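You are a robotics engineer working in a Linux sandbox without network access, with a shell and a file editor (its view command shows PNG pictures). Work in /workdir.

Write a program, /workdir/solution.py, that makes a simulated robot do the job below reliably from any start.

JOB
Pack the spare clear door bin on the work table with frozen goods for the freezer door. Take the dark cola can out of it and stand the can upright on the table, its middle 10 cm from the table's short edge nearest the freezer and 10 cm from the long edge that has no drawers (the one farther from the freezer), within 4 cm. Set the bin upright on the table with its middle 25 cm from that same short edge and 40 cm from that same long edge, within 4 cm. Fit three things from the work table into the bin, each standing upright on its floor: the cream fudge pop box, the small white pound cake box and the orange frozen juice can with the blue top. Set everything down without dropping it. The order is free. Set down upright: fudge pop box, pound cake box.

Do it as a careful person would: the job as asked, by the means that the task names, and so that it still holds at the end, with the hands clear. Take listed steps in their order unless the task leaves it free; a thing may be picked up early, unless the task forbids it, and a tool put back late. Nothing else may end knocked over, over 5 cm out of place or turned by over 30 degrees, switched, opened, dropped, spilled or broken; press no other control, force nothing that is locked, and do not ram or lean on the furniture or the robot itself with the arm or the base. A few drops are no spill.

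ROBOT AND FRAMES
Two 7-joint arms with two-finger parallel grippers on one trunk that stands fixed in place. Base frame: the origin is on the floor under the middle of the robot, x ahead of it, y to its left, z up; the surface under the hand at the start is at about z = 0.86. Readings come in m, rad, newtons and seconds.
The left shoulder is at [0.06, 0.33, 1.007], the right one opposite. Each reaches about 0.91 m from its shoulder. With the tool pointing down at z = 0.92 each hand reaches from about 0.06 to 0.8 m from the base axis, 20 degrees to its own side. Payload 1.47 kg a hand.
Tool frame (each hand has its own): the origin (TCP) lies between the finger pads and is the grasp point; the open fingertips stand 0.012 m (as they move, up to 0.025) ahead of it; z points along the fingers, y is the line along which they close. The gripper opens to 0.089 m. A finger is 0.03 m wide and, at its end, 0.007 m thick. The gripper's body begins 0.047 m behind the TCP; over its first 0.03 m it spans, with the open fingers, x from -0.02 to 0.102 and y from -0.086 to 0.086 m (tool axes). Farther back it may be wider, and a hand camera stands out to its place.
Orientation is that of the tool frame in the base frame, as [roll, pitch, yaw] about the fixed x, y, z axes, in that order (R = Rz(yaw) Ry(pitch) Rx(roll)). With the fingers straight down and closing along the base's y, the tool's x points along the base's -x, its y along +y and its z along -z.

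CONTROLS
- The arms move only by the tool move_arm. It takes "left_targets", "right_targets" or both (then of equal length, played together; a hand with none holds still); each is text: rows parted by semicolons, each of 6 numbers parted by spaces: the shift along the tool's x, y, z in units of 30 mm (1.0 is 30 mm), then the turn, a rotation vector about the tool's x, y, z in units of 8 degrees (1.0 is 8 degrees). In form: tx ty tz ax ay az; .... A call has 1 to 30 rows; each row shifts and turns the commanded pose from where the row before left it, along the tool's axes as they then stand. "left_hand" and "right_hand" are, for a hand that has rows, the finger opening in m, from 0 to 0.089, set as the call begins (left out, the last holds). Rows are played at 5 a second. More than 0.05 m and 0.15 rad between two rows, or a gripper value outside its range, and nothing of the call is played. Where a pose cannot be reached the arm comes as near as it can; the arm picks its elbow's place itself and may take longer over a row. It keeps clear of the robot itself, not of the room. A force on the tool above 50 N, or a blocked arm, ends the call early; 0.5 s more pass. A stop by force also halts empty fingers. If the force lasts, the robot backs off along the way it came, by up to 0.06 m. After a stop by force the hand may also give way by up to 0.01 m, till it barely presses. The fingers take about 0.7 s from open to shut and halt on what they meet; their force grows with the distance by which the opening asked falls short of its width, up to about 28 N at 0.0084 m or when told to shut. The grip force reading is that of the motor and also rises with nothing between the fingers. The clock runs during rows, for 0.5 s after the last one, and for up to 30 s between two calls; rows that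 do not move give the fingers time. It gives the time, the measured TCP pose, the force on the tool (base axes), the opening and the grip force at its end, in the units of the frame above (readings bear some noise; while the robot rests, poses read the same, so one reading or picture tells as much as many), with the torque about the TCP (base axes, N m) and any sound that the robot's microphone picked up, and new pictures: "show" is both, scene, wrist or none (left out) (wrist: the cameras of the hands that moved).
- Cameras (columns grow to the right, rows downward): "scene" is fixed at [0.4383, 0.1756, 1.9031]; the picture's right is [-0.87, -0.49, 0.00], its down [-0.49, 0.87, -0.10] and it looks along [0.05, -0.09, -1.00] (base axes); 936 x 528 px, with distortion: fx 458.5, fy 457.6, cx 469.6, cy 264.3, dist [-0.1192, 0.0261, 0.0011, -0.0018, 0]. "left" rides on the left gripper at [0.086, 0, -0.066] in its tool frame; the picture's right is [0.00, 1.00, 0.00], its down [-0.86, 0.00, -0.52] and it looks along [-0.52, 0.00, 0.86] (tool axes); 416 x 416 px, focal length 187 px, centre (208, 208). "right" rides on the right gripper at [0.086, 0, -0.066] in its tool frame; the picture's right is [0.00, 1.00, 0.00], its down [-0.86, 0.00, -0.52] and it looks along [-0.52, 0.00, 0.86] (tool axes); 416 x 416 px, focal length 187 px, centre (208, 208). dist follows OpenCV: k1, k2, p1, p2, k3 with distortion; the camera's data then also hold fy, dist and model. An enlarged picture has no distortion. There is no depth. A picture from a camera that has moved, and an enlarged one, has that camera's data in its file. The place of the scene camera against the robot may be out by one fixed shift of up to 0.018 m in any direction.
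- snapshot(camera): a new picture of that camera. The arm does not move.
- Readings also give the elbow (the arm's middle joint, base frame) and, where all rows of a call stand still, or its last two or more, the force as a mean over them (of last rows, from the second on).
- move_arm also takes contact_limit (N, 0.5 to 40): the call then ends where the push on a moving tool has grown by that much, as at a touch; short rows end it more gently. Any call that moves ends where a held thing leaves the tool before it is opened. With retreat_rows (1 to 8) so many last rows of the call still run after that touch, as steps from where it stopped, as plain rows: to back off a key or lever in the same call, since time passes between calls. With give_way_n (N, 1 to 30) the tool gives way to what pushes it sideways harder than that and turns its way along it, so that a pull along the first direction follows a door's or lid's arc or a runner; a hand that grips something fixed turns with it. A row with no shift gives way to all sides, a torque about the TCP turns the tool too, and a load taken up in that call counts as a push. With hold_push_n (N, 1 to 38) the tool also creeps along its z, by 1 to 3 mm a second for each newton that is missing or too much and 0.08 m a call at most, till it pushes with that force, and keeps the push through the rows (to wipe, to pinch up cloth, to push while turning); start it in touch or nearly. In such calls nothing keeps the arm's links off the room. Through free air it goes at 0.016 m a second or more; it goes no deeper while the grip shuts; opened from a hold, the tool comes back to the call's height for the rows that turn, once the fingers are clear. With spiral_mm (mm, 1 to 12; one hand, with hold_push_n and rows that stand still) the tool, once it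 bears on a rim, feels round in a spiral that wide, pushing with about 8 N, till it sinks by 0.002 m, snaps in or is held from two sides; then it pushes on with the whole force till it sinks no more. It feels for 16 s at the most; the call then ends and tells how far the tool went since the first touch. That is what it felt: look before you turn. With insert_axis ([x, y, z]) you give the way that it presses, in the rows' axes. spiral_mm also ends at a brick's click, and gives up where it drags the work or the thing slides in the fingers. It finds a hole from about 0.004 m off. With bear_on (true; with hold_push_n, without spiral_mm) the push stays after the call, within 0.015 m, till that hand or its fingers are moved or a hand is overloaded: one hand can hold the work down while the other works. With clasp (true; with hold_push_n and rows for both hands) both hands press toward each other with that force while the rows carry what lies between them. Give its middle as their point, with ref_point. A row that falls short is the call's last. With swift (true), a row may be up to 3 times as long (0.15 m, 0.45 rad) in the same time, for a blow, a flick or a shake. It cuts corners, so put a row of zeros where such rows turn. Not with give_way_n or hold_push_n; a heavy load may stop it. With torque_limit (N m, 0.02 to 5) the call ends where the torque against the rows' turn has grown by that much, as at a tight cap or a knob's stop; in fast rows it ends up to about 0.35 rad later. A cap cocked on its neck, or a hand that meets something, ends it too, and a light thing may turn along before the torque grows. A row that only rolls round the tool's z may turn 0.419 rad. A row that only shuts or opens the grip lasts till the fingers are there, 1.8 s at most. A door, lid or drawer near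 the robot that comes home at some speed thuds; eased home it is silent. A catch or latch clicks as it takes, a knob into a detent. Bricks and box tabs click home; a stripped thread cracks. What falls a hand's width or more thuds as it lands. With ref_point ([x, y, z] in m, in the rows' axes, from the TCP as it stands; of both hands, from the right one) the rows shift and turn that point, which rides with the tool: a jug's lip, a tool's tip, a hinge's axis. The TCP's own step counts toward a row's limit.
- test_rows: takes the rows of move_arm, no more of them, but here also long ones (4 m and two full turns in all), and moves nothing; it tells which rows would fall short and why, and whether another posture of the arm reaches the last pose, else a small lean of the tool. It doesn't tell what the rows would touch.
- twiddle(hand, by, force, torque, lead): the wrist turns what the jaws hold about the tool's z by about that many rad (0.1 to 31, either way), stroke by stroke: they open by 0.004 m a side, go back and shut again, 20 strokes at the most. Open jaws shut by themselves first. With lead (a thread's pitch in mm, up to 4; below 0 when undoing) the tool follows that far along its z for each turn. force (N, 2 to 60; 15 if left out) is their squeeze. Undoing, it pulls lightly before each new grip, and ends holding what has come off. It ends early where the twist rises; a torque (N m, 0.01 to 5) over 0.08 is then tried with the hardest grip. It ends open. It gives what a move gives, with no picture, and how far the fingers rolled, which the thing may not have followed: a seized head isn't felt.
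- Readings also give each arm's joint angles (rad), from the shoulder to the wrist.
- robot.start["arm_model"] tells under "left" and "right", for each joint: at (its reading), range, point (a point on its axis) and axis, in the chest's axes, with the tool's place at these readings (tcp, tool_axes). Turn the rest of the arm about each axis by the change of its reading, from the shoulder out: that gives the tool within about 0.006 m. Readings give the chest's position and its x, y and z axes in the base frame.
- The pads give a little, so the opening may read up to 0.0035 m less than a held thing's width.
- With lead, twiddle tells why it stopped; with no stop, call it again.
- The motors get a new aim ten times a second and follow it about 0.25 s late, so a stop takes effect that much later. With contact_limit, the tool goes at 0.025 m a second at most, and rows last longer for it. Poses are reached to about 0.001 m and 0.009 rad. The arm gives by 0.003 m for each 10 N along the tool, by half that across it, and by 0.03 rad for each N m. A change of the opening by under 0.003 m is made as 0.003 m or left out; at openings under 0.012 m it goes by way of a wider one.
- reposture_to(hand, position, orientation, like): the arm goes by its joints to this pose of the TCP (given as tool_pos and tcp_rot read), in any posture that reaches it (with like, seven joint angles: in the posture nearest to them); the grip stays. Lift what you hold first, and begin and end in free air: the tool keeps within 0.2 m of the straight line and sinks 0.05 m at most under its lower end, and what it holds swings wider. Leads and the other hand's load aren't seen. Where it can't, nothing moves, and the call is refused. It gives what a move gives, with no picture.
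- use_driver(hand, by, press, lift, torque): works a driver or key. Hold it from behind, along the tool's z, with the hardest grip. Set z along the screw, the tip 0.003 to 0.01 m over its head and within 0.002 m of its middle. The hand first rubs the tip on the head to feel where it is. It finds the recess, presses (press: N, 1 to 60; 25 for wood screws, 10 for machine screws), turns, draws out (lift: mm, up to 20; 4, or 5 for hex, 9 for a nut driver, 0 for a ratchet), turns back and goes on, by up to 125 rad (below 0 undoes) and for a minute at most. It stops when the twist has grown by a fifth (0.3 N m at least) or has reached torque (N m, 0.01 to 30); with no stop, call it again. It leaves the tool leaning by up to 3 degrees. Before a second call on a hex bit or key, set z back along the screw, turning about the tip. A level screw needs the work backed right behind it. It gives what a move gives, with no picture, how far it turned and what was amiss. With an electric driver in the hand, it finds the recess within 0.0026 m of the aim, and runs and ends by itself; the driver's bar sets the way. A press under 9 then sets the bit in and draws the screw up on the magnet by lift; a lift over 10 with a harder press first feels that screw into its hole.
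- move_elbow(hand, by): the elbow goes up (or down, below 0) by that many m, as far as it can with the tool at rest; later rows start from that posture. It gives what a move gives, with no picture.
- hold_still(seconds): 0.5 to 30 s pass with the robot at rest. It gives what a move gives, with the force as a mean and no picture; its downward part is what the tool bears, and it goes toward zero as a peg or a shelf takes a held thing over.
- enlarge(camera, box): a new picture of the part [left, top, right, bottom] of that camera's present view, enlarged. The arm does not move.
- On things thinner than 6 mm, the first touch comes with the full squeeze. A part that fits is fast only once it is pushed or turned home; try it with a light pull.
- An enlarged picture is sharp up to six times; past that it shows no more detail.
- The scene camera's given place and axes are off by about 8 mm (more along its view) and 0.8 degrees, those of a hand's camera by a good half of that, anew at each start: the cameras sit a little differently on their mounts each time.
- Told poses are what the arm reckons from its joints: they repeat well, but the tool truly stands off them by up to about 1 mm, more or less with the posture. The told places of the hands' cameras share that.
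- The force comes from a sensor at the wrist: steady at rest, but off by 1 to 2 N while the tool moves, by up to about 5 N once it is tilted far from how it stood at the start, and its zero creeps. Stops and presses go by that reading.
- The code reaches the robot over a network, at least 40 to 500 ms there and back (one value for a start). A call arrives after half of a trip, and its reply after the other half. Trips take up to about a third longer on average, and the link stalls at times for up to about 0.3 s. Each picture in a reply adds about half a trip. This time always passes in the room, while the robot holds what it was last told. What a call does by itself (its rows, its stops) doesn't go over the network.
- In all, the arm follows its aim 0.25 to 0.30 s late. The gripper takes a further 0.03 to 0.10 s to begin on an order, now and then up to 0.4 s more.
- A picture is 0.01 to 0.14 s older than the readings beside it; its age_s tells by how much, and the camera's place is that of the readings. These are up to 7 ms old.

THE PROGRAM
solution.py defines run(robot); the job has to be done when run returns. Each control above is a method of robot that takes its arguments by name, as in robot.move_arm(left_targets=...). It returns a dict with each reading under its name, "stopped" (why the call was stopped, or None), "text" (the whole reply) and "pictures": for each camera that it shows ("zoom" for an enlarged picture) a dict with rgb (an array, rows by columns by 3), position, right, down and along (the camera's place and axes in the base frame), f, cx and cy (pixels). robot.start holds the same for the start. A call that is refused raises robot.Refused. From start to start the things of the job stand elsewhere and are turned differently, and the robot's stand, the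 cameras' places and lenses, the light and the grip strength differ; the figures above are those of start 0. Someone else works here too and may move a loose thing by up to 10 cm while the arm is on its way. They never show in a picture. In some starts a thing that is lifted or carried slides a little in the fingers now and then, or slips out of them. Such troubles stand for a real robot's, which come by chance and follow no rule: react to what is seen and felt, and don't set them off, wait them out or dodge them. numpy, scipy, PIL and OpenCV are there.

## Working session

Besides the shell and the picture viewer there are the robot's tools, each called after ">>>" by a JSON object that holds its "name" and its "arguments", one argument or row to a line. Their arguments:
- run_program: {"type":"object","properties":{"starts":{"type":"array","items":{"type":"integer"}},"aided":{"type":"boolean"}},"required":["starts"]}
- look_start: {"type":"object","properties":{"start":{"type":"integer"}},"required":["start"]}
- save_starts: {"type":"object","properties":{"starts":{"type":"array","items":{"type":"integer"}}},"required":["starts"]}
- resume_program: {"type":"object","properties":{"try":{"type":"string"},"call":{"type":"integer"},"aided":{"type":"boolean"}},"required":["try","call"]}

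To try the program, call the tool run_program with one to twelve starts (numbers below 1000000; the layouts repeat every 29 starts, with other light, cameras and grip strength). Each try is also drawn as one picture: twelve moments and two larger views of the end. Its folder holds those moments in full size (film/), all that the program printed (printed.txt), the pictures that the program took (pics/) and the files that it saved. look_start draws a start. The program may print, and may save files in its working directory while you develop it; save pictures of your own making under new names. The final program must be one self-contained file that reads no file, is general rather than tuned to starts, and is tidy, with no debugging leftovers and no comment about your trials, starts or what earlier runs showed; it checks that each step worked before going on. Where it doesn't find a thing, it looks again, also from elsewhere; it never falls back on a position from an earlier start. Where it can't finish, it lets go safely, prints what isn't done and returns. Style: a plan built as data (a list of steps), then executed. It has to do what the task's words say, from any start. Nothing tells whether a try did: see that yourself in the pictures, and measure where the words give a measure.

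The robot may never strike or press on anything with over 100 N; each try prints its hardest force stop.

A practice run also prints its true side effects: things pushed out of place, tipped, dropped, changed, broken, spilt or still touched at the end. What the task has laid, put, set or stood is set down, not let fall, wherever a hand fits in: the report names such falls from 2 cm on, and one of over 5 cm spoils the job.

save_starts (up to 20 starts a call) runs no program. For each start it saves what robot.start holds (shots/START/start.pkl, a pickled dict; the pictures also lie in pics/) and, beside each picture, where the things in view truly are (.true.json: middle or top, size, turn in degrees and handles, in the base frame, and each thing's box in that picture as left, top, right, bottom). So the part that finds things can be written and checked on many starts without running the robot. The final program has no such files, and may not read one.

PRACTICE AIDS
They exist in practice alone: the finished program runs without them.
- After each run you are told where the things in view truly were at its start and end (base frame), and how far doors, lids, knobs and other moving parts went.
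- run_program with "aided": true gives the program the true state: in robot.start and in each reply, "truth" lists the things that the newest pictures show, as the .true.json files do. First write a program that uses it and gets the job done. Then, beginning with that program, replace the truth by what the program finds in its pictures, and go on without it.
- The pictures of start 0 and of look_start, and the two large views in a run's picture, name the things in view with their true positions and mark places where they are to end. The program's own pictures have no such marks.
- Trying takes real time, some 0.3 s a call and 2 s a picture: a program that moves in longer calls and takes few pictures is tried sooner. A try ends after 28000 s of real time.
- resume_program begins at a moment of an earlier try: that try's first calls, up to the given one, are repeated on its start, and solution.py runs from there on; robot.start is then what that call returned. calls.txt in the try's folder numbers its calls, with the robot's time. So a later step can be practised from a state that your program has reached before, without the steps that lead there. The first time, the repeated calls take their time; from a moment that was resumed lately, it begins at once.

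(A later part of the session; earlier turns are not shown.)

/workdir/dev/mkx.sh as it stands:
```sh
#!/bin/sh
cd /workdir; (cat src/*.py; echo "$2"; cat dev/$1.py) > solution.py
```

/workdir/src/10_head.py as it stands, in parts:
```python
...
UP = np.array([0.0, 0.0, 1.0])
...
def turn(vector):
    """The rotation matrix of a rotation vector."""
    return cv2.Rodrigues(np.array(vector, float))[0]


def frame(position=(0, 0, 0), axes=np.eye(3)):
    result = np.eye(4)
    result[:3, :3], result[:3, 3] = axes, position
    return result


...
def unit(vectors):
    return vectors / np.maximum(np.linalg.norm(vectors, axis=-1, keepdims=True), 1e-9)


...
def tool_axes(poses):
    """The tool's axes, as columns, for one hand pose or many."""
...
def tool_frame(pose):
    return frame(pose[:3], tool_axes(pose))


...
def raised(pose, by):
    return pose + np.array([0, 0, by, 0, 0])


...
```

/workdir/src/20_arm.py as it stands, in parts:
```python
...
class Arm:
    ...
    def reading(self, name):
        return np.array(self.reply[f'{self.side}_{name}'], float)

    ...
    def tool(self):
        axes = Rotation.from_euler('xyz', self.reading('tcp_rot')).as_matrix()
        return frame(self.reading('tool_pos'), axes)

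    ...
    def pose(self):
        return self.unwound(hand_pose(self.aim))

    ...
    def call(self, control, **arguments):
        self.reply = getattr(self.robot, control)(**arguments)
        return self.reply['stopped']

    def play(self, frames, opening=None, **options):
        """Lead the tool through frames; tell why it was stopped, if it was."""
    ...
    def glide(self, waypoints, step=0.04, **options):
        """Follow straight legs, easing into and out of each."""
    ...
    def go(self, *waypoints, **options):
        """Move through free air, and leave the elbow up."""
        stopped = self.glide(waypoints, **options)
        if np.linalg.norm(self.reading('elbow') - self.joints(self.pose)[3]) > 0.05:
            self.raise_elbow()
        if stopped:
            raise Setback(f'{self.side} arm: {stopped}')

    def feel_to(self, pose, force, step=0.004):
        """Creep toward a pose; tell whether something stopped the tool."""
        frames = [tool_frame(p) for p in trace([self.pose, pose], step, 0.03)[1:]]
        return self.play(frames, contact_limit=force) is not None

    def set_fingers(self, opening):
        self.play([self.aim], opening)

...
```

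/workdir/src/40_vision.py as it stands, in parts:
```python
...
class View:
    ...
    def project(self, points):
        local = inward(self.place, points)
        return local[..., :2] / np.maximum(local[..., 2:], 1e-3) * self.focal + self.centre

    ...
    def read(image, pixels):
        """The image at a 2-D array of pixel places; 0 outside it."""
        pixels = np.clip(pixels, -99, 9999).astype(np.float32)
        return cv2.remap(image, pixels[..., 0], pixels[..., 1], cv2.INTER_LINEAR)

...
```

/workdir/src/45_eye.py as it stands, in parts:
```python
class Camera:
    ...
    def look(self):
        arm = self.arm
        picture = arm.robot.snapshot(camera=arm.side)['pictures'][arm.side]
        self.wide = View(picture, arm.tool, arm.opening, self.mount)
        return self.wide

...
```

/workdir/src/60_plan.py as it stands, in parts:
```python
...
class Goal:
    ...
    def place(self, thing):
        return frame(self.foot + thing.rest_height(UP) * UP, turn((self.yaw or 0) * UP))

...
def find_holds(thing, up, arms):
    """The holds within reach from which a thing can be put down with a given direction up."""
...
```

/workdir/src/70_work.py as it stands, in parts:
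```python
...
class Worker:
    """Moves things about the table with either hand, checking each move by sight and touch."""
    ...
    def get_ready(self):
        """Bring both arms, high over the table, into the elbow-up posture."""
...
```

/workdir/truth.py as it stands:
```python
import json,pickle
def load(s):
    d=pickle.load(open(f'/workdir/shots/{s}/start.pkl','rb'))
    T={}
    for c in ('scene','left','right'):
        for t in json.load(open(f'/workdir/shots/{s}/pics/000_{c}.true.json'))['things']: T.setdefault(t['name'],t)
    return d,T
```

```bash
cd /workdir && cat > dev/x4.py <<'EOF'

def run(robot):
    W=Worker(robot); T={t['name']:t for t in robot.start['truth']}
    t=T['pound cake box']; cake=W.bench.things['cake']
    cake.place=frame(t['centre'],turn(np.radians(t['yaw'])*UP))
    W.get_ready()
    holds=[h for h in find_holds(cake,UP,W.arms) if abs(h.width-WIDTH)<1e-3]
    h=min(holds,key=lambda h:h.cost); arm=h.arm; side=arm.side
    arm.go(h.hover); arm.feel_to(h.grip,5)
    def mv(a): arm.set_fingers(a/1000); return arm.reply
    def rd(r): return r[side+'_gripper_width']*1000, r[side+'_grip_force']
    w=WIDTH*1000; out=[]; y=np.r_[tool_axes(h.grip)[:,1],0,0]
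    for i in range(N):
        g=h.grip+y*OFFSET*(0.5 if i%2 else -0.5); arm.glide([g]); s=''; rs=[]
        for k,a in enumerate(np.arange(w-DENT,w+4,3.2)[::-1]):
            r=mv(a); rs.append(r); s+=str(k)*bool(r['stopped'])
            if RISE and w-DENT+1<a<w-3:
                arm.play([tool_frame(raised(np.r_[g[:2],arm.pose[2],g[3:]],RISE))]); s+='r'*bool(arm.reply['stopped'])
        hs=[]
        for _ in range(3): arm.call('hold_still',seconds=0.5); hs.append(arm.reply)
        o=rd(hs[-1])[0]; F=np.mean([rd(r)[1] for r in hs]); low=w-min(rd(r)[0] for r in rs+hs)
        s='%.1f/%.1f'%(w-o,F)+('!'+s)*bool(s)+('K%.0f'%low)*int(low>DENT+2)
        st=arm.glide([raised(g,0.02)],step=0.015); arm.call('hold_still',seconds=2)
        arm.feel_to(raised(g,-0.01),1.5,0.002); sl=(arm.tool[2,3]-g[2])*1000; s+=':%.0f'%sl*int(sl>3.5)+'S'*bool(st)
        mv(min(w+14,89)); out.append(s)
    print(*out)
EOF
dev/mkx.sh x4 "WIDTH=0.075; N=14; DENT=13.5; OFFSET=0.0015; RISE=0.002"
```

```text
(no output)
```

>>> {"name": "run_program", "arguments": {
  "starts": [21,20,1],
  "aided": true
}}

```text
start 21: the program ran to its end; ended at 337 s after 246 calls; force stops 0; side effects: cake broken; picture: runs/038_start21/film.png
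truly, at the start (base frame, m): drink can middle [0.644, 0.2, 0.921], turned 90.0 degrees; work table top [0.9, 0.2, 0.86], turned 90.0 degrees; door bin middle [0.646, 0.2, 0.908], turned 90.0 degrees; fudge pop box middle [0.604, -0.088, 0.922], turned -13.0 degrees; spare door bin top [0.644, 0.2, 0.863], turned 90.0 degrees; pound cake box middle [0.775, 0.567, 0.922], turned 143.0 degrees; frozen juice can middle [0.297, 0.399, 0.915], turned -95.0 degrees
truly, at the end (base frame, m): drink can middle [0.644, 0.2, 0.921], turned 90.0 degrees; work table top [0.9, 0.2, 0.86], turned 90.0 degrees; door bin middle [0.646, 0.2, 0.908], turned 90.0 degrees; fudge pop box middle [0.604, -0.088, 0.922], turned -13.0 degrees; spare door bin top [0.644, 0.2, 0.863], turned 90.0 degrees; pound cake box middle [0.78, 0.571, 0.922], turned 143.0 degrees; frozen juice can middle [0.297, 0.399, 0.915], turned -95.0 degrees; ice cube tray middle [0.92, 0.22, 0.876], turned -180.0 degrees
13.1/1.9!12r5:18 13.9/2.8!r:19 14.5/3.4!r:11 13.9/2.8:18 13.9/2.8!4:18S 13.1/2.2!r45:19 14.5/2.9:14 13.1/1.8!3r5:19 14.1/3.1!r5:19 14.1/3.2!4:16S 13.9/2.9:7S 13.5/2.9!r:18S 13.9/2.6:18S 12.6/1.9!5:19

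start 20: the program ran to its end; ended at 382 s after 246 calls; force stops 0; side effects: none; picture: runs/038_start20/film.png
truly, at the start (base frame, m): drink can middle [0.56, 0.204, 0.921], turned 90.0 degrees; work table top [0.9, 0.15, 0.86], turned 90.0 degrees; door bin middle [0.562, 0.204, 0.908], turned 90.0 degrees; fudge pop box middle [0.491, -0.114, 0.922], turned 101.0 degrees; spare door bin top [0.56, 0.204, 0.863], turned 90.0 degrees; pound cake box middle [0.475, 0.512, 0.922], turned 85.0 degrees; frozen juice can middle [0.352, 0.399, 0.915], turned 178.0 degrees; sorbet tub middle [-0.13, 0.81, 1.146], turned 100.0 degrees; sorbet lid middle [-0.13, 0.81, 1.189], turned 100.0 degrees; chicken bite box middle [0.84, -0.086, 0.995], turned 176.0 degrees
truly, at the end (base frame, m): drink can middle [0.56, 0.204, 0.921], turned 90.0 degrees; work table top [0.9, 0.15, 0.86], turned 90.0 degrees; door bin middle [0.562, 0.204, 0.908], turned 90.0 degrees; fudge pop box middle [0.491, -0.114, 0.922], turned 101.0 degrees; spare door bin top [0.56, 0.204, 0.863], turned 90.0 degrees; pound cake box middle [0.475, 0.511, 0.922], turned 85.0 degrees; frozen juice can middle [0.352, 0.399, 0.915], turned 178.0 degrees; cloth drawer middle [0.582, 0.349, 0.734], slid to -0.0 (shut 0.0, open 0.36)
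truly, parts that move: cloth drawer slides from 0 (shut) to 360 (open) mm: -0 at the start, -0 to -0 on the way, -0 at the end
12.7/4.3!34r:5 12.9/4.4:6 13.8/3.7!r345:4 13.5/3.2:6 13.8/3.5:6 13.5/2.8!3:5 13.5/3.3:7 12.9/2.8!3:5 13.8/3.8:6 13.5/3.4:6 14.7/4.7!5:8 13.5/3.2:6 13.5/3.6:7 13.8/3.7:6

start 1: the program ran to its end; ended at 313 s after 246 calls; force stops 0; side effects: cake broken; picture: runs/038_start1/film.png
truly, at the start (base frame, m): drink can middle [0.641, 0.1, 0.921], turned 90.0 degrees; work table top [0.9, 0.1, 0.86], turned 90.0 degrees; door bin middle [0.643, 0.1, 0.908], turned 90.0 degrees; fudge pop box middle [0.7, -0.17, 0.922], turned 159.0 degrees; spare door bin top [0.641, 0.1, 0.863], turned 90.0 degrees; pound cake box middle [0.418, 0.334, 0.922], turned 47.0 degrees; frozen juice can middle [0.543, 0.431, 0.915], turned -89.0 degrees
truly, at the end (base frame, m): drink can middle [0.641, 0.1, 0.921], turned 90.0 degrees; work table top [0.9, 0.1, 0.86], turned 90.0 degrees; door bin middle [0.643, 0.1, 0.908], turned 90.0 degrees; fudge pop box middle [0.7, -0.17, 0.922], turned 159.0 degrees; spare door bin top [0.641, 0.1, 0.863], turned 90.0 degrees; pound cake box middle [0.417, 0.334, 0.922], turned 47.0 degrees; frozen juice can middle [0.543, 0.431, 0.915], turned -89.0 degrees
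13.1/2.8!25:18 13.9/3.2:7 13.9/3.8:7 13.9/3.6!r4:6 13.9/2.9:7 12.6/3.2!r5:18S 13.9/3.7!r:7 13.4/2.9!r:6 13.4/2.6:6 13.4/2.3!r:18 13.4/2.7:8S 13.4/2.4:16 13.9/2.9!r:5 13.9/2.7!r:7
```

```bash
cd /workdir && ls runs/033_start21/pics | head -4; python - <<'EOF'
import cv2,glob,numpy as np
rows=[]
for s in (21,20):
    f=sorted(glob.glob('/workdir/runs/033_start%d/pics/*left.png'%s)); rows+= [cv2.imread(f[i]) for i in (1,8)]
cv2.imwrite('/tmp/show.png',cv2.resize(np.hstack(rows),None,fx=0.8,fy=0.8))
EOF
```

```text
000_left.json
000_left.png
000_right.json
000_right.png
```

View /tmp/show.png

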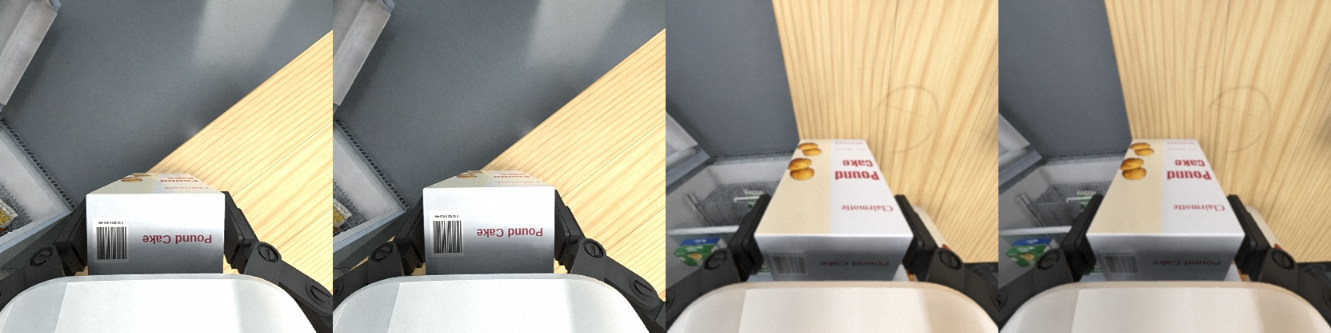

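```bash
cd /workdir && cat > dev/x5.py <<'EOF'

def run(robot):
    W=Worker(robot); T={t['name']:t for t in robot.start['truth']}
    t=T['pound cake box']; cake=W.bench.things['cake']
    cake.place=frame(t['centre'],turn(np.radians(t['yaw'])*UP))
    W.get_ready()
    holds=[h for h in find_holds(cake,UP,W.arms) if abs(h.width-WIDTH)<1e-3]
    h=min(holds,key=lambda h:h.cost); arm=h.arm; side=arm.side
    arm.go(h.hover); arm.feel_to(h.grip,5); cam=W.cameras[arm]; other=0.125-WIDTH
    c=cake.place[:3,3]+0.0625*UP; y=tool_axes(h.grip)[:,1]; x=np.cross(UP,y); x*=np.sign(x@tool_axes(h.grip)[:,0])
    def width():
        v=cam.look(); ys=np.arange(-0.046,0.046,0.0002); res=[]
        for u in (0.004,0.008,0.012,0.016):
            p=v.read(v.rgb.mean(2),v.project(c+x*u+ys[:,None]*y)[None])[0]; d=ndimage.gaussian_filter1d(p,1.5,order=1)
            lo=abs(ys+WIDTH/2-0.002)<0.007; hi=abs(ys-WIDTH/2+0.002)<0.007
            res.append(ys[(-d*hi).argmax()]-ys[(d*lo).argmax()])
        return np.median(res)*1000
    def mv(a): arm.set_fingers(a/1000); return arm.reply
    def rd(r): return r[side+'_gripper_width']*1000, r[side+'_grip_force']
    w=WIDTH*1000; out=[]; g=h.grip; m0=m=width(); last=None
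    for dent in DENTS:
        s=''; rs=[]
        for k,a in enumerate(SEQ(w,dent)):
            r=mv(a); rs.append(r); s+=str(k)*bool(r['stopped'])
        hs=[]
        for _ in range(3): arm.call('hold_still',seconds=0.5); hs.append(arm.reply)
        o=rd(hs[-1])[0]; F=np.mean([rd(r)[1] for r in hs]); low=w-min(rd(r)[0] for r in rs+hs)
        s=('[%g] '%dent)*(dent!=last)+'%.0f/%.1f'%(w-o,F)+('!'+s)*bool(s)+('K%.0f'%low)*int(low>dent+2); last=dent
        st=arm.glide([raised(g,0.02)],step=0.015); arm.call('hold_still',seconds=3)
        arm.feel_to(raised(g,-0.01),1.5,0.002); sl=(arm.tool[2,3]-g[2])*1000; s+=':%.0f'%sl*int(sl>3.5)
        mv(min(w+14,89)); arm.glide([g]); m2=width(); s+='(%.0f)'%((m2-m0)*w/m0)*int(abs(m2-m)>0.9); m=m2; out.append(s)
        if m0-m>4: break
    print('tilt %.1f'%g[4],*out)
def steps(w,dent): return np.arange(w-dent,w+4,3.05)[::-1]
EOF
dev/mkx.sh x5 "WIDTH=0.075; DENTS=[9.5]*3+[10.5]*3+[11.5]*3+[12.5]*3+[13.5]*3; SEQ=lambda w,d: steps(w,d)"; python - <<'EOF'
import sys; sys.path.insert(0,'/workdir')
from truth import load
import pickle
for s in range(29):
    st,T=load(s)[:2]
    t=[x for x in (T.values() if isinstance(T,dict) else T) if x['name']=='pound cake box']
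    print(s,[(x['centre'][:2],x['tilt']) for x in t][:1],end='; ')
EOF
```

```text
0 [([0.614, 0.316], 0)]; 1 [([0.418, 0.334], 0)]; 2 [([0.746, 0.222], 0)]; 3 [([0.518, 0.467], 0)]; 4 [([0.697, 0.38], 90)]; 5 [([0.866, 0.454], 0)]; 6 [([0.684, 0.34], 0)]; 7 [([0.67, 0.435], 0)]; 8 [([0.895, 0.453], 0)]; 9 [([0.818, 0.422], 0)]; 10 [([0.643, 0.464], 0)]; 11 [([0.656, 0.417], 0)]; 12 [([0.682, 0.43], 0)]; 13 [([0.407, 0.447], 0)]; 14 [([0.75, 0.358], 0)]; 15 [([0.831, 0.335], 0)]; 16 [([0.707, 0.423], 0)]; 17 [([0.6, 0.377], 0)]; 18 [([0.704, 0.418], 0)]; 19 [([0.492, 0.447], 0)]; 20 [([0.475, 0.512], 0)]; 21 [([0.775, 0.567], 0)]; 22 [([0.405, 0.445], 0)]; 23 [([0.365, 0.333], 0)]; 24 [([0.447, 0.44], 0)]; 25 [([0.772, 0.38], 0)]; 26 [([0.592, 0.323], 0)]; 27 [([0.72, 0.411], 0)]; 28 [([0.813, 0.332], 0)]; 
```

>>> {"name": "run_program", "arguments": {
  "starts": [1,11,14,17,18,20,21,22],
  "aided": true
}}

```text
start 1: the program ran to its end; ended at 313 s after 228 calls; force stops 0; side effects: cake broken; picture: runs/039_start1/film.png
truly, at the start (base frame, m): drink can middle [0.641, 0.1, 0.921], turned 90.0 degrees; work table top [0.9, 0.1, 0.86], turned 90.0 degrees; door bin middle [0.643, 0.1, 0.908], turned 90.0 degrees; fudge pop box middle [0.7, -0.17, 0.922], turned 159.0 degrees; spare door bin top [0.641, 0.1, 0.863], turned 90.0 degrees; pound cake box middle [0.418, 0.334, 0.922], turned 47.0 degrees; frozen juice can middle [0.543, 0.431, 0.915], turned -89.0 degrees
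truly, at the end (base frame, m): drink can middle [0.641, 0.1, 0.921], turned 90.0 degrees; work table top [0.9, 0.1, 0.86], turned 90.0 degrees; door bin middle [0.643, 0.1, 0.908], turned 90.0 degrees; fudge pop box middle [0.7, -0.17, 0.922], turned 159.0 degrees; pound cake box middle [0.419, 0.333, 0.922], turned 47.0 degrees; frozen juice can middle [0.543, 0.431, 0.915], turned -89.0 degrees
tilt 0.0 [9.5] 10/3.4 10/3.5 10/3.9 [10.5] 10/4.0!1 10/2.8!4 10/3.0:4 [11.5] 11/6.1!45:17 11/3.5 12/3.4 [12.5] 12/3.7 13/3.3 12/3.7!3 [13.5] 13/4.6 13/4.4(-1) 13/3.0!5

start 11: the program ran to its end; ended at 57 s after 37 calls; force stops 0; side effects: none; picture: runs/039_start11/film.png
truly, at the start (base frame, m): drink can middle [0.607, 0.15, 0.921], turned 90.0 degrees; work table top [0.9, 0.15, 0.86], turned 90.0 degrees; door bin middle [0.609, 0.15, 0.908], turned 90.0 degrees; fudge pop box middle [0.526, -0.06, 0.922], turned 178.0 degrees; spare door bin top [0.607, 0.15, 0.863], turned 90.0 degrees; pound cake box middle [0.656, 0.417, 0.922], turned -21.0 degrees; frozen juice can middle [0.453, 0.494, 0.915], turned -89.0 degrees
truly, at the end (base frame, m): drink can middle [0.607, 0.15, 0.921], turned 90.0 degrees; work table top [0.9, 0.15, 0.86], turned 90.0 degrees; door bin middle [0.609, 0.15, 0.908], turned 90.0 degrees; fudge pop box middle [0.526, -0.06, 0.922], turned 178.0 degrees; pound cake box middle [0.657, 0.417, 0.922], turned -21.0 degrees; frozen juice can middle [0.453, 0.494, 0.915], turned -89.0 degrees; ice cube tray middle [0.92, 0.17, 0.876], turned -180.0 degrees
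tilt 0.0 [9.5] 9/3.3 9/3.5(-5)

start 14: the program ran to its end; ended at 48 s after 23 calls; force stops 0; side effects: none; picture: runs/039_start14/film.png
truly, at the start (base frame, m): drink can middle [0.56, 0.07, 0.921], turned 90.0 degrees; work table top [0.9, 0.1, 0.86], turned 90.0 degrees; door bin middle [0.562, 0.07, 0.908], turned 90.0 degrees; fudge pop box middle [0.49, -0.214, 0.922], turned -32.0 degrees; spare door bin top [0.56, 0.07, 0.863], turned 90.0 degrees; pound cake box middle [0.75, 0.358, 0.922], turned 119.0 degrees; frozen juice can middle [0.388, 0.366, 0.915], turned -79.0 degrees
truly, at the end (base frame, m): drink can middle [0.56, 0.07, 0.921], turned 90.0 degrees; work table top [0.9, 0.1, 0.86], turned 90.0 degrees; door bin middle [0.562, 0.07, 0.908], turned 90.0 degrees; fudge pop box middle [0.49, -0.214, 0.922], turned -32.0 degrees; spare door bin top [0.56, 0.07, 0.863], turned 90.0 degrees; pound cake box middle [0.75, 0.358, 0.922], turned 119.0 degrees; frozen juice can middle [0.388, 0.366, 0.915], turned -79.0 degrees; ice cube tray middle [0.92, 0.12, 0.876], turned -180.0 degrees; water bottle middle [0.92, -0.04, 0.966], turned 90.0 degrees; lid middle [0.92, -0.04, 1.07], turned 90.0 degrees
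tilt -0.2 [9.5] 9/3.1(-5)

start 17: the program ran to its end; ended at 340 s after 228 calls; force stops 0; side effects: none; picture: runs/039_start17/film.png
truly, at the start (base frame, m): drink can middle [0.56, 0.071, 0.921], turned 90.0 degrees; work table top [0.9, 0.1, 0.86], turned 90.0 degrees; door bin middle [0.562, 0.071, 0.908], turned 90.0 degrees; fudge pop box middle [0.677, -0.206, 0.922], turned 120.0 degrees; spare door bin top [0.56, 0.071, 0.863], turned 90.0 degrees; pound cake box middle [0.6, 0.377, 0.922], turned -64.0 degrees; frozen juice can middle [0.377, 0.336, 0.915], turned 10.0 degrees
truly, at the end (base frame, m): drink can middle [0.56, 0.071, 0.921], turned 90.0 degrees; work table top [0.9, 0.1, 0.86], turned 90.0 degrees; door bin middle [0.562, 0.071, 0.908], turned 90.0 degrees; fudge pop box middle [0.677, -0.206, 0.922], turned 120.0 degrees; spare door bin top [0.56, 0.071, 0.863], turned 90.0 degrees; pound cake box middle [0.601, 0.377, 0.922], turned -64.0 degrees; frozen juice can middle [0.377, 0.336, 0.915], turned 10.0 degrees; ice cube tray middle [0.92, 0.12, 0.876], turned -180.0 degrees
tilt 0.0 [9.5] 9/3.3 9/3.3:17 9/3.2 [10.5] 10/3.2 10/4.1!2 10/3.7!1 [11.5] 11/4.1!2 11/4.1!3 11/3.5!25 [12.5] 11/4.5 11/3.9 11/2.4!5 [13.5] 12/3.9!3 12/3.5!3 12/3.7!3

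start 18: the program ran to its end; ended at 67 s after 37 calls; force stops 0; side effects: none; picture: runs/039_start18/film.png
truly, at the start (base frame, m): drink can middle [0.617, 0.1, 0.921], turned 90.0 degrees; work table top [0.9, 0.1, 0.86], turned 90.0 degrees; door bin middle [0.619, 0.1, 0.908], turned 90.0 degrees; fudge pop box middle [0.527, -0.196, 0.922], turned 144.0 degrees; spare door bin top [0.617, 0.1, 0.863], turned 90.0 degrees; pound cake box middle [0.704, 0.418, 0.922], turned 155.0 degrees; frozen juice can middle [0.373, 0.406, 0.915], turned -161.0 degrees
truly, at the end (base frame, m): drink can middle [0.617, 0.1, 0.921], turned 90.0 degrees; work table top [0.9, 0.1, 0.86], turned 90.0 degrees; door bin middle [0.619, 0.1, 0.908], turned 90.0 degrees; fudge pop box middle [0.527, -0.196, 0.922], turned 144.0 degrees; pound cake box middle [0.704, 0.419, 0.922], turned 155.0 degrees; frozen juice can middle [0.373, 0.406, 0.915], turned -161.0 degrees; ice cube tray middle [0.92, 0.12, 0.876], turned -180.0 degrees
tilt -0.2 [9.5] 8/3.3 8/2.6(-6)

start 20: the program ran to its end; ended at 377 s after 228 calls; force stops 0; side effects: none; picture: runs/039_start20/film.png
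truly, at the start (base frame, m): drink can middle [0.56, 0.204, 0.921], turned 90.0 degrees; work table top [0.9, 0.15, 0.86], turned 90.0 degrees; door bin middle [0.562, 0.204, 0.908], turned 90.0 degrees; fudge pop box middle [0.491, -0.114, 0.922], turned 101.0 degrees; spare door bin top [0.56, 0.204, 0.863], turned 90.0 degrees; pound cake box middle [0.475, 0.512, 0.922], turned 85.0 degrees; frozen juice can middle [0.352, 0.399, 0.915], turned 178.0 degrees; sorbet tub middle [-0.13, 0.81, 1.146], turned 100.0 degrees; sorbet lid middle [-0.13, 0.81, 1.189], turned 100.0 degrees; chicken bite box middle [0.84, -0.086, 0.995], turned 176.0 degrees
truly, at the end (base frame, m): drink can middle [0.56, 0.204, 0.921], turned 90.0 degrees; work table top [0.9, 0.15, 0.86], turned 90.0 degrees; door bin middle [0.562, 0.204, 0.908], turned 90.0 degrees; fudge pop box middle [0.491, -0.114, 0.922], turned 101.0 degrees; pound cake box middle [0.477, 0.512, 0.922], turned 85.0 degrees; frozen juice can middle [0.352, 0.399, 0.915], turned 178.0 degrees
truly, parts that move: cloth drawer slides from 0 (shut) to 360 (open) mm: -0 at the start, -0 to -0 on the way, -0 at the end
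tilt 0.0 [9.5] 11/4.4!3 9/3.5!2 10/3.6!2 [10.5] 11/4.2!23 10/3.8!2 10/3.7!12 [11.5] 12/4.7 11/1.8!5K17:11 12/3.1 [12.5] 12/4.1!3 12/2.1!35(0) 12/2.6!5:13(-1) [13.5] 15/4.5!35 14/3.5(-0) 13/2.1!4

start 21: the program ran to its end; ended at 341 s after 228 calls; force stops 0; side effects: none; picture: runs/039_start21/film.png
truly, at the start (base frame, m): drink can middle [0.644, 0.2, 0.921], turned 90.0 degrees; work table top [0.9, 0.2, 0.86], turned 90.0 degrees; door bin middle [0.646, 0.2, 0.908], turned 90.0 degrees; fudge pop box middle [0.604, -0.088, 0.922], turned -13.0 degrees; spare door bin top [0.644, 0.2, 0.863], turned 90.0 degrees; pound cake box middle [0.775, 0.567, 0.922], turned 143.0 degrees; frozen juice can middle [0.297, 0.399, 0.915], turned -95.0 degrees
truly, at the end (base frame, m): drink can middle [0.644, 0.2, 0.921], turned 90.0 degrees; door bin middle [0.646, 0.2, 0.908], turned 90.0 degrees; fudge pop box middle [0.604, -0.088, 0.922], turned -13.0 degrees; spare door bin top [0.644, 0.2, 0.863], turned 90.0 degrees; pound cake box middle [0.781, 0.575, 0.922], turned 143.0 degrees; frozen juice can middle [0.297, 0.399, 0.915], turned -95.0 degrees; ice cube tray middle [0.92, 0.22, 0.876], turned -180.0 degrees
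tilt -0.5 [9.5] 10/3.3!1:9(9) 10/3.6!2(-0) 10/3.7 [10.5] 10/3.9!2 10/1.9!4:19(7) 11/2.7:20 [11.5] 12/3.2:17(8) 12/4.2:17(11) 12/3.6!4(7) [12.5] 13/3.2(8) 13/3.7 12/3.2!3 [13.5] 13/3.9!3 13/4.1!3 14/4.2(8)

start 22: the program ran to its end; ended at 347 s after 228 calls; force stops 0; side effects: none; picture: runs/039_start22/film.png
truly, at the start (base frame, m): drink can middle [0.56, 0.144, 0.921], turned 90.0 degrees; work table top [0.9, 0.1, 0.86], turned 90.0 degrees; door bin middle [0.562, 0.144, 0.908], turned 90.0 degrees; fudge pop box middle [0.534, -0.221, 0.922], turned -31.0 degrees; spare door bin top [0.56, 0.144, 0.863], turned 90.0 degrees; pound cake box middle [0.405, 0.445, 0.922], turned -16.0 degrees; frozen juice can middle [0.281, 0.228, 0.915], turned 8.0 degrees; chicken bite box middle [0.84, -0.146, 0.995], turned 176.0 degrees
truly, at the end (base frame, m): drink can middle [0.56, 0.144, 0.921], turned 90.0 degrees; work table top [0.9, 0.1, 0.86], turned 90.0 degrees; door bin middle [0.562, 0.144, 0.908], turned 90.0 degrees; fudge pop box middle [0.534, -0.221, 0.922], turned -31.0 degrees; pound cake box middle [0.406, 0.446, 0.922], turned -16.0 degrees; frozen juice can middle [0.281, 0.228, 0.915], turned 8.0 degrees; cloth drawer middle [0.582, 0.299, 0.734], slid to -0.0 (shut 0.0, open 0.36)
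truly, parts that move: cloth drawer slides from 0 (shut) to 360 (open) mm: -0 at the start, -0 to -0 on the way, -0 at the end
tilt 0.0 [9.5] 10/3.7 9/2.7:18 10/3.4 [10.5] 10/3.8 10/3.6 10/3.9 [11.5] 12/4.4 11/4.4!5:19(-3) 12/2.5:17 [12.5] 12/3.9 12/3.6 12/3.5 [13.5] 13/3.8 14/4.4 12/3.9!3
```

```bash
cd /workdir && cat > dev/x6.py <<'EOF'

def run(robot):
    W=Worker(robot); T={t['name']:t for t in robot.start['truth']}
    t=T['pound cake box']; cake=W.bench.things['cake']
    cake.place=frame(t['centre'],turn(np.radians(t['yaw'])*UP))
    W.get_ready()
    holds=[h for h in find_holds(cake,UP,W.arms) if abs(h.width-WIDTH)<1e-3]
    h=min(holds,key=lambda h:h.cost); arm=h.arm; side=arm.side
    arm.go(h.hover); arm.feel_to(h.grip,5)
    def mv(a): arm.set_fingers(a/1000); return arm.reply
    def force(n):
        F=[]
        for _ in range(n): arm.call('hold_still',seconds=0.5); F.append(arm.reading('grip_force'))
        return np.mean(F)
    def slip():
        arm.feel_to(raised(g,-0.01),1.5,0.002); return (arm.tool[2,3]-g[2])*1000
    w=WIDTH*1000; out=[]; g=h.grip; last=None; Fs=[]
    for dent in DENTS:
        s=('[%g] '%dent)*(dent!=last); last=dent
        rs=[mv(a) for a in SEQ(w,dent)]; F=force(4)
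        s+='%.1f'%F+'!'*bool(rs[-1]['stopped'])
        up=raised(g,0.014); inn=up+np.r_[-0.05*unit((g[:3]-arm.shoulder)*[1,1,0]),0,0]
        arm.play([tool_frame(up)]); arm.call('hold_still',seconds=3)
        s1=slip()
        if s1<3.5:
            arm.glide([up],step=0.008); arm.glide([inn,up]*4,step=0.025); arm.call('hold_still',seconds=8); F2=force(4); Fs.append(F2/F)
            s2=slip(); s+=(':LATE%.0f'%(s2-s1))*int(s2-s1>2)
        else: s+=':%.0f'%s1
        mv(min(w+14,89)); arm.glide([g]); out.append(s)
    print('tilt %.1f relax %.2f'%(g[4],np.mean(Fs)),*out)
def steps(w,dent): return np.arange(w-dent,w+4,3.05)[::-1]
EOF
dev/mkx.sh x6 "WIDTH=0.075; DENTS=[10.5]*7+[11.5]*7; SEQ=lambda w,d: [w-d]"
```

```text
(no output)
```

>>> {"name": "run_program", "arguments": {
  "starts": [1,18,20,21,22],
  "aided": true
}}

```text
start 1: the program ran to its end; ended at 384 s after 211 calls; force stops 0; side effects: none; picture: runs/040_start1/film.png
truly, at the start (base frame, m): drink can middle [0.641, 0.1, 0.921], turned 90.0 degrees; work table top [0.9, 0.1, 0.86], turned 90.0 degrees; door bin middle [0.643, 0.1, 0.908], turned 90.0 degrees; fudge pop box middle [0.7, -0.17, 0.922], turned 159.0 degrees; spare door bin top [0.641, 0.1, 0.863], turned 90.0 degrees; pound cake box middle [0.418, 0.334, 0.922], turned 47.0 degrees; frozen juice can middle [0.543, 0.431, 0.915], turned -89.0 degrees
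truly, at the end (base frame, m): drink can middle [0.641, 0.1, 0.921], turned 90.0 degrees; work table top [0.9, 0.1, 0.86], turned 90.0 degrees; door bin middle [0.643, 0.1, 0.908], turned 90.0 degrees; fudge pop box middle [0.7, -0.17, 0.922], turned 159.0 degrees; spare door bin top [0.641, 0.1, 0.863], turned 90.0 degrees; pound cake box middle [0.417, 0.335, 0.922], turned 47.0 degrees; frozen juice can middle [0.543, 0.431, 0.915], turned -89.0 degrees
tilt 0.0 relax 0.66 [10.5] 4.8 1.8:9 3.3:LATE6 2.4!:13 3.6 3.3 3.5:LATE10 [11.5] 2.4!:13 2.9:13 3.4 2.8:13 3.8 2.5:13 2.9:14

start 18: the program ran to its end; ended at 539 s after 247 calls; force stops 0; side effects: none; picture: runs/040_start18/film.png
truly, at the start (base frame, m): drink can middle [0.617, 0.1, 0.921], turned 90.0 degrees; work table top [0.9, 0.1, 0.86], turned 90.0 degrees; door bin middle [0.619, 0.1, 0.908], turned 90.0 degrees; fudge pop box middle [0.527, -0.196, 0.922], turned 144.0 degrees; spare door bin top [0.617, 0.1, 0.863], turned 90.0 degrees; pound cake box middle [0.704, 0.418, 0.922], turned 155.0 degrees; frozen juice can middle [0.373, 0.406, 0.915], turned -161.0 degrees
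truly, at the end (base frame, m): drink can middle [0.617, 0.1, 0.921], turned 90.0 degrees; work table top [0.9, 0.1, 0.86], turned 90.0 degrees; door bin middle [0.619, 0.1, 0.908], turned 90.0 degrees; fudge pop box middle [0.527, -0.196, 0.922], turned 144.0 degrees; spare door bin top [0.617, 0.1, 0.863], turned 90.0 degrees; pound cake box middle [0.705, 0.42, 0.922], turned 155.0 degrees; frozen juice can middle [0.373, 0.406, 0.915], turned -161.0 degrees; ice cube tray middle [0.92, 0.12, 0.876], turned -180.0 degrees
tilt -0.2 relax 0.68 [10.5] 3.5:5 3.6:6 3.5 3.7:6 3.5 3.8 3.3 [11.5] 4.5 5.0 4.6 4.4 4.0 4.6 4.2

start 20: the program ran to its end; ended at 580 s after 256 calls; force stops 0; side effects: none; picture: runs/040_start20/film.png
truly, at the start (base frame, m): drink can middle [0.56, 0.204, 0.921], turned 90.0 degrees; work table top [0.9, 0.15, 0.86], turned 90.0 degrees; door bin middle [0.562, 0.204, 0.908], turned 90.0 degrees; fudge pop box middle [0.491, -0.114, 0.922], turned 101.0 degrees; spare door bin top [0.56, 0.204, 0.863], turned 90.0 degrees; pound cake box middle [0.475, 0.512, 0.922], turned 85.0 degrees; frozen juice can middle [0.352, 0.399, 0.915], turned 178.0 degrees; sorbet tub middle [-0.13, 0.81, 1.146], turned 100.0 degrees; sorbet lid middle [-0.13, 0.81, 1.189], turned 100.0 degrees; chicken bite box middle [0.84, -0.086, 0.995], turned 176.0 degrees
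truly, at the end (base frame, m): drink can middle [0.56, 0.204, 0.921], turned 90.0 degrees; work table top [0.9, 0.15, 0.86], turned 90.0 degrees; door bin middle [0.562, 0.204, 0.908], turned 90.0 degrees; fudge pop box middle [0.491, -0.114, 0.922], turned 101.0 degrees; spare door bin top [0.56, 0.204, 0.863], turned 90.0 degrees; pound cake box middle [0.475, 0.512, 0.922], turned 85.0 degrees; frozen juice can middle [0.352, 0.399, 0.915], turned 178.0 degrees; cloth drawer middle [0.582, 0.349, 0.734], slid to -0.0 (shut 0.0, open 0.36)
truly, parts that move: cloth drawer slides from 0 (shut) to 360 (open) mm: -0 at the start, -0 to -0 on the way, -0 at the end
tilt 0.0 relax 0.69 [10.5] 5.2 2.3!:LATE7 2.2!:LATE10 3.9 3.8 2.0!:6 4.2:4 [11.5] 3.7 4.6 3.5 2.7! 3.2 4.0 3.4

start 21: the program ran to its end; ended at 309 s after 174 calls; force stops 0; side effects: none; picture: runs/040_start21/film.png
truly, at the start (base frame, m): drink can middle [0.644, 0.2, 0.921], turned 90.0 degrees; work table top [0.9, 0.2, 0.86], turned 90.0 degrees; door bin middle [0.646, 0.2, 0.908], turned 90.0 degrees; fudge pop box middle [0.604, -0.088, 0.922], turned -13.0 degrees; spare door bin top [0.644, 0.2, 0.863], turned 90.0 degrees; pound cake box middle [0.775, 0.567, 0.922], turned 143.0 degrees; frozen juice can middle [0.297, 0.399, 0.915], turned -95.0 degrees
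truly, at the end (base frame, m): drink can middle [0.644, 0.2, 0.921], turned 90.0 degrees; work table top [0.9, 0.2, 0.86], turned 90.0 degrees; door bin middle [0.646, 0.2, 0.908], turned 90.0 degrees; fudge pop box middle [0.604, -0.088, 0.922], turned -13.0 degrees; spare door bin top [0.644, 0.2, 0.863], turned 90.0 degrees; pound cake box middle [0.779, 0.571, 0.922], turned 143.0 degrees; frozen juice can middle [0.297, 0.399, 0.915], turned -95.0 degrees; ice cube tray middle [0.92, 0.22, 0.876], turned -180.0 degrees
tilt -0.5 relax 0.81 [10.5] 4.7 3.3:14 2.2!:13 3.6:12 2.5:14 3.1:13 3.1:13 [11.5] 3.3:13 3.3:LATE9 2.8:10 3.8:4 3.4! 2.9:13 2.3!:13

start 22: the program ran to its end; ended at 259 s after 157 calls; force stops 0; side effects: none; picture: runs/040_start22/film.png
truly, at the start (base frame, m): drink can middle [0.56, 0.144, 0.921], turned 90.0 degrees; work table top [0.9, 0.1, 0.86], turned 90.0 degrees; door bin middle [0.562, 0.144, 0.908], turned 90.0 degrees; fudge pop box middle [0.534, -0.221, 0.922], turned -31.0 degrees; spare door bin top [0.56, 0.144, 0.863], turned 90.0 degrees; pound cake box middle [0.405, 0.445, 0.922], turned -16.0 degrees; frozen juice can middle [0.281, 0.228, 0.915], turned 8.0 degrees; chicken bite box middle [0.84, -0.146, 0.995], turned 176.0 degrees
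truly, at the end (base frame, m): drink can middle [0.56, 0.144, 0.921], turned 90.0 degrees; work table top [0.9, 0.1, 0.86], turned 90.0 degrees; door bin middle [0.562, 0.144, 0.908], turned 90.0 degrees; fudge pop box middle [0.534, -0.221, 0.922], turned -31.0 degrees; spare door bin top [0.56, 0.144, 0.863], turned 90.0 degrees; pound cake box middle [0.405, 0.445, 0.922], turned -16.0 degrees; frozen juice can middle [0.281, 0.228, 0.915], turned 8.0 degrees
tilt 0.0 relax 0.59 [10.5] 4.0 1.9:9 2.2!:13 3.5:12 2.4:14 1.9!:14 2.5:12 [11.5] 3.2:14 3.3:13 3.1:12 2.9:13 3.1:12 3.6:11 2.7!:13
```

```bash
cd /workdir && dev/mkx.sh x6 "WIDTH=0.05; DENTS=[7.3]*3+[7.9]*3; SEQ=lambda w,d: [w-d]"
```

```text
(no output)
```

>>> {"name": "run_program", "arguments": {
  "starts": [1,18,20,22],
  "aided": true
}}

```text
start 1: the program ran to its end; ended at 177 s after 95 calls; force stops 0; side effects: cake broken; picture: runs/041_start1/film.png
truly, at the start (base frame, m): drink can middle [0.641, 0.1, 0.921], turned 90.0 degrees; work table top [0.9, 0.1, 0.86], turned 90.0 degrees; door bin middle [0.643, 0.1, 0.908], turned 90.0 degrees; fudge pop box middle [0.7, -0.17, 0.922], turned 159.0 degrees; spare door bin top [0.641, 0.1, 0.863], turned 90.0 degrees; pound cake box middle [0.418, 0.334, 0.922], turned 47.0 degrees; frozen juice can middle [0.543, 0.431, 0.915], turned -89.0 degrees
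truly, at the end (base frame, m): drink can middle [0.641, 0.1, 0.921], turned 90.0 degrees; work table top [0.9, 0.1, 0.86], turned 90.0 degrees; door bin middle [0.643, 0.1, 0.908], turned 90.0 degrees; fudge pop box middle [0.7, -0.17, 0.922], turned 159.0 degrees; spare door bin top [0.641, 0.1, 0.863], turned 90.0 degrees; pound cake box middle [0.417, 0.333, 0.922], turned 47.0 degrees; frozen juice can middle [0.543, 0.431, 0.915], turned -89.0 degrees
tilt 0.0 relax 0.82 [7.3] 3.3 3.1 2.8 [7.9] 1.3!:13 2.1:14 1.5:11

start 18: the program ran to its end; ended at 256 s after 113 calls; force stops 0; side effects: none; picture: runs/041_start18/film.png
truly, at the start (base frame, m): drink can middle [0.617, 0.1, 0.921], turned 90.0 degrees; work table top [0.9, 0.1, 0.86], turned 90.0 degrees; door bin middle [0.619, 0.1, 0.908], turned 90.0 degrees; fudge pop box middle [0.527, -0.196, 0.922], turned 144.0 degrees; spare door bin top [0.617, 0.1, 0.863], turned 90.0 degrees; pound cake box middle [0.704, 0.418, 0.922], turned 155.0 degrees; frozen juice can middle [0.373, 0.406, 0.915], turned -161.0 degrees
truly, at the end (base frame, m): drink can middle [0.617, 0.1, 0.921], turned 90.0 degrees; work table top [0.9, 0.1, 0.86], turned 90.0 degrees; door bin middle [0.619, 0.1, 0.908], turned 90.0 degrees; fudge pop box middle [0.527, -0.196, 0.922], turned 144.0 degrees; spare door bin top [0.617, 0.1, 0.863], turned 90.0 degrees; pound cake box middle [0.704, 0.418, 0.922], turned 155.0 degrees; frozen juice can middle [0.373, 0.406, 0.915], turned -161.0 degrees; ice cube tray middle [0.92, 0.12, 0.876], turned -180.0 degrees
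tilt -0.2 relax 0.82 [7.3] 2.9:5 3.1 3.1 [7.9] 4.1 3.6 3.6

start 20: the program ran to its end; ended at 230 s after 104 calls; force stops 0; side effects: cake broken; picture: runs/041_start20/film.png
truly, at the start (base frame, m): drink can middle [0.56, 0.204, 0.921], turned 90.0 degrees; work table top [0.9, 0.15, 0.86], turned 90.0 degrees; door bin middle [0.562, 0.204, 0.908], turned 90.0 degrees; fudge pop box middle [0.491, -0.114, 0.922], turned 101.0 degrees; spare door bin top [0.56, 0.204, 0.863], turned 90.0 degrees; pound cake box middle [0.475, 0.512, 0.922], turned 85.0 degrees; frozen juice can middle [0.352, 0.399, 0.915], turned 178.0 degrees; sorbet tub middle [-0.13, 0.81, 1.146], turned 100.0 degrees; sorbet lid middle [-0.13, 0.81, 1.189], turned 100.0 degrees; chicken bite box middle [0.84, -0.086, 0.995], turned 176.0 degrees
truly, at the end (base frame, m): drink can middle [0.56, 0.204, 0.921], turned 90.0 degrees; work table top [0.9, 0.15, 0.86], turned 90.0 degrees; door bin middle [0.562, 0.204, 0.908], turned 90.0 degrees; fudge pop box middle [0.491, -0.114, 0.922], turned 101.0 degrees; spare door bin top [0.56, 0.204, 0.863], turned 90.0 degrees; pound cake box middle [0.475, 0.511, 0.922], turned 85.0 degrees; frozen juice can middle [0.352, 0.399, 0.915], turned 178.0 degrees; cloth drawer middle [0.582, 0.349, 0.734], slid to -0.0 (shut 0.0, open 0.36)
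truly, parts that move: cloth drawer slides from 0 (shut) to 360 (open) mm: -0 at the start, -0 to -0 on the way, -0 at the end
tilt 0.0 relax 0.78 [7.3] 3.6 3.7 3.3 [7.9] 2.7!:LATE3 1.6!:13 2.0:12

start 22: the program ran to its end; ended at 111 s after 68 calls; force stops 0; side effects: none; picture: runs/041_start22/film.png
truly, at the start (base frame, m): drink can middle [0.56, 0.144, 0.921], turned 90.0 degrees; work table top [0.9, 0.1, 0.86], turned 90.0 degrees; door bin middle [0.562, 0.144, 0.908], turned 90.0 degrees; fudge pop box middle [0.534, -0.221, 0.922], turned -31.0 degrees; spare door bin top [0.56, 0.144, 0.863], turned 90.0 degrees; pound cake box middle [0.405, 0.445, 0.922], turned -16.0 degrees; frozen juice can middle [0.281, 0.228, 0.915], turned 8.0 degrees; chicken bite box middle [0.84, -0.146, 0.995], turned 176.0 degrees
truly, at the end (base frame, m): drink can middle [0.56, 0.144, 0.921], turned 90.0 degrees; work table top [0.9, 0.1, 0.86], turned 90.0 degrees; door bin middle [0.562, 0.144, 0.908], turned 90.0 degrees; fudge pop box middle [0.534, -0.221, 0.922], turned -31.0 degrees; spare door bin top [0.56, 0.144, 0.863], turned 90.0 degrees; pound cake box middle [0.404, 0.446, 0.922], turned -16.0 degrees; frozen juice can middle [0.281, 0.228, 0.915], turned 8.0 degrees
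  return _methods._mean(a, axis=axis, dtype=dtype,
  ret = ret.dtype.type(ret / rcount)
tilt 0.0 relax nan [7.3] 2.8:9 2.5:12 2.6:14 [7.9] 2.6:12 2.3:11 2.5:14
```

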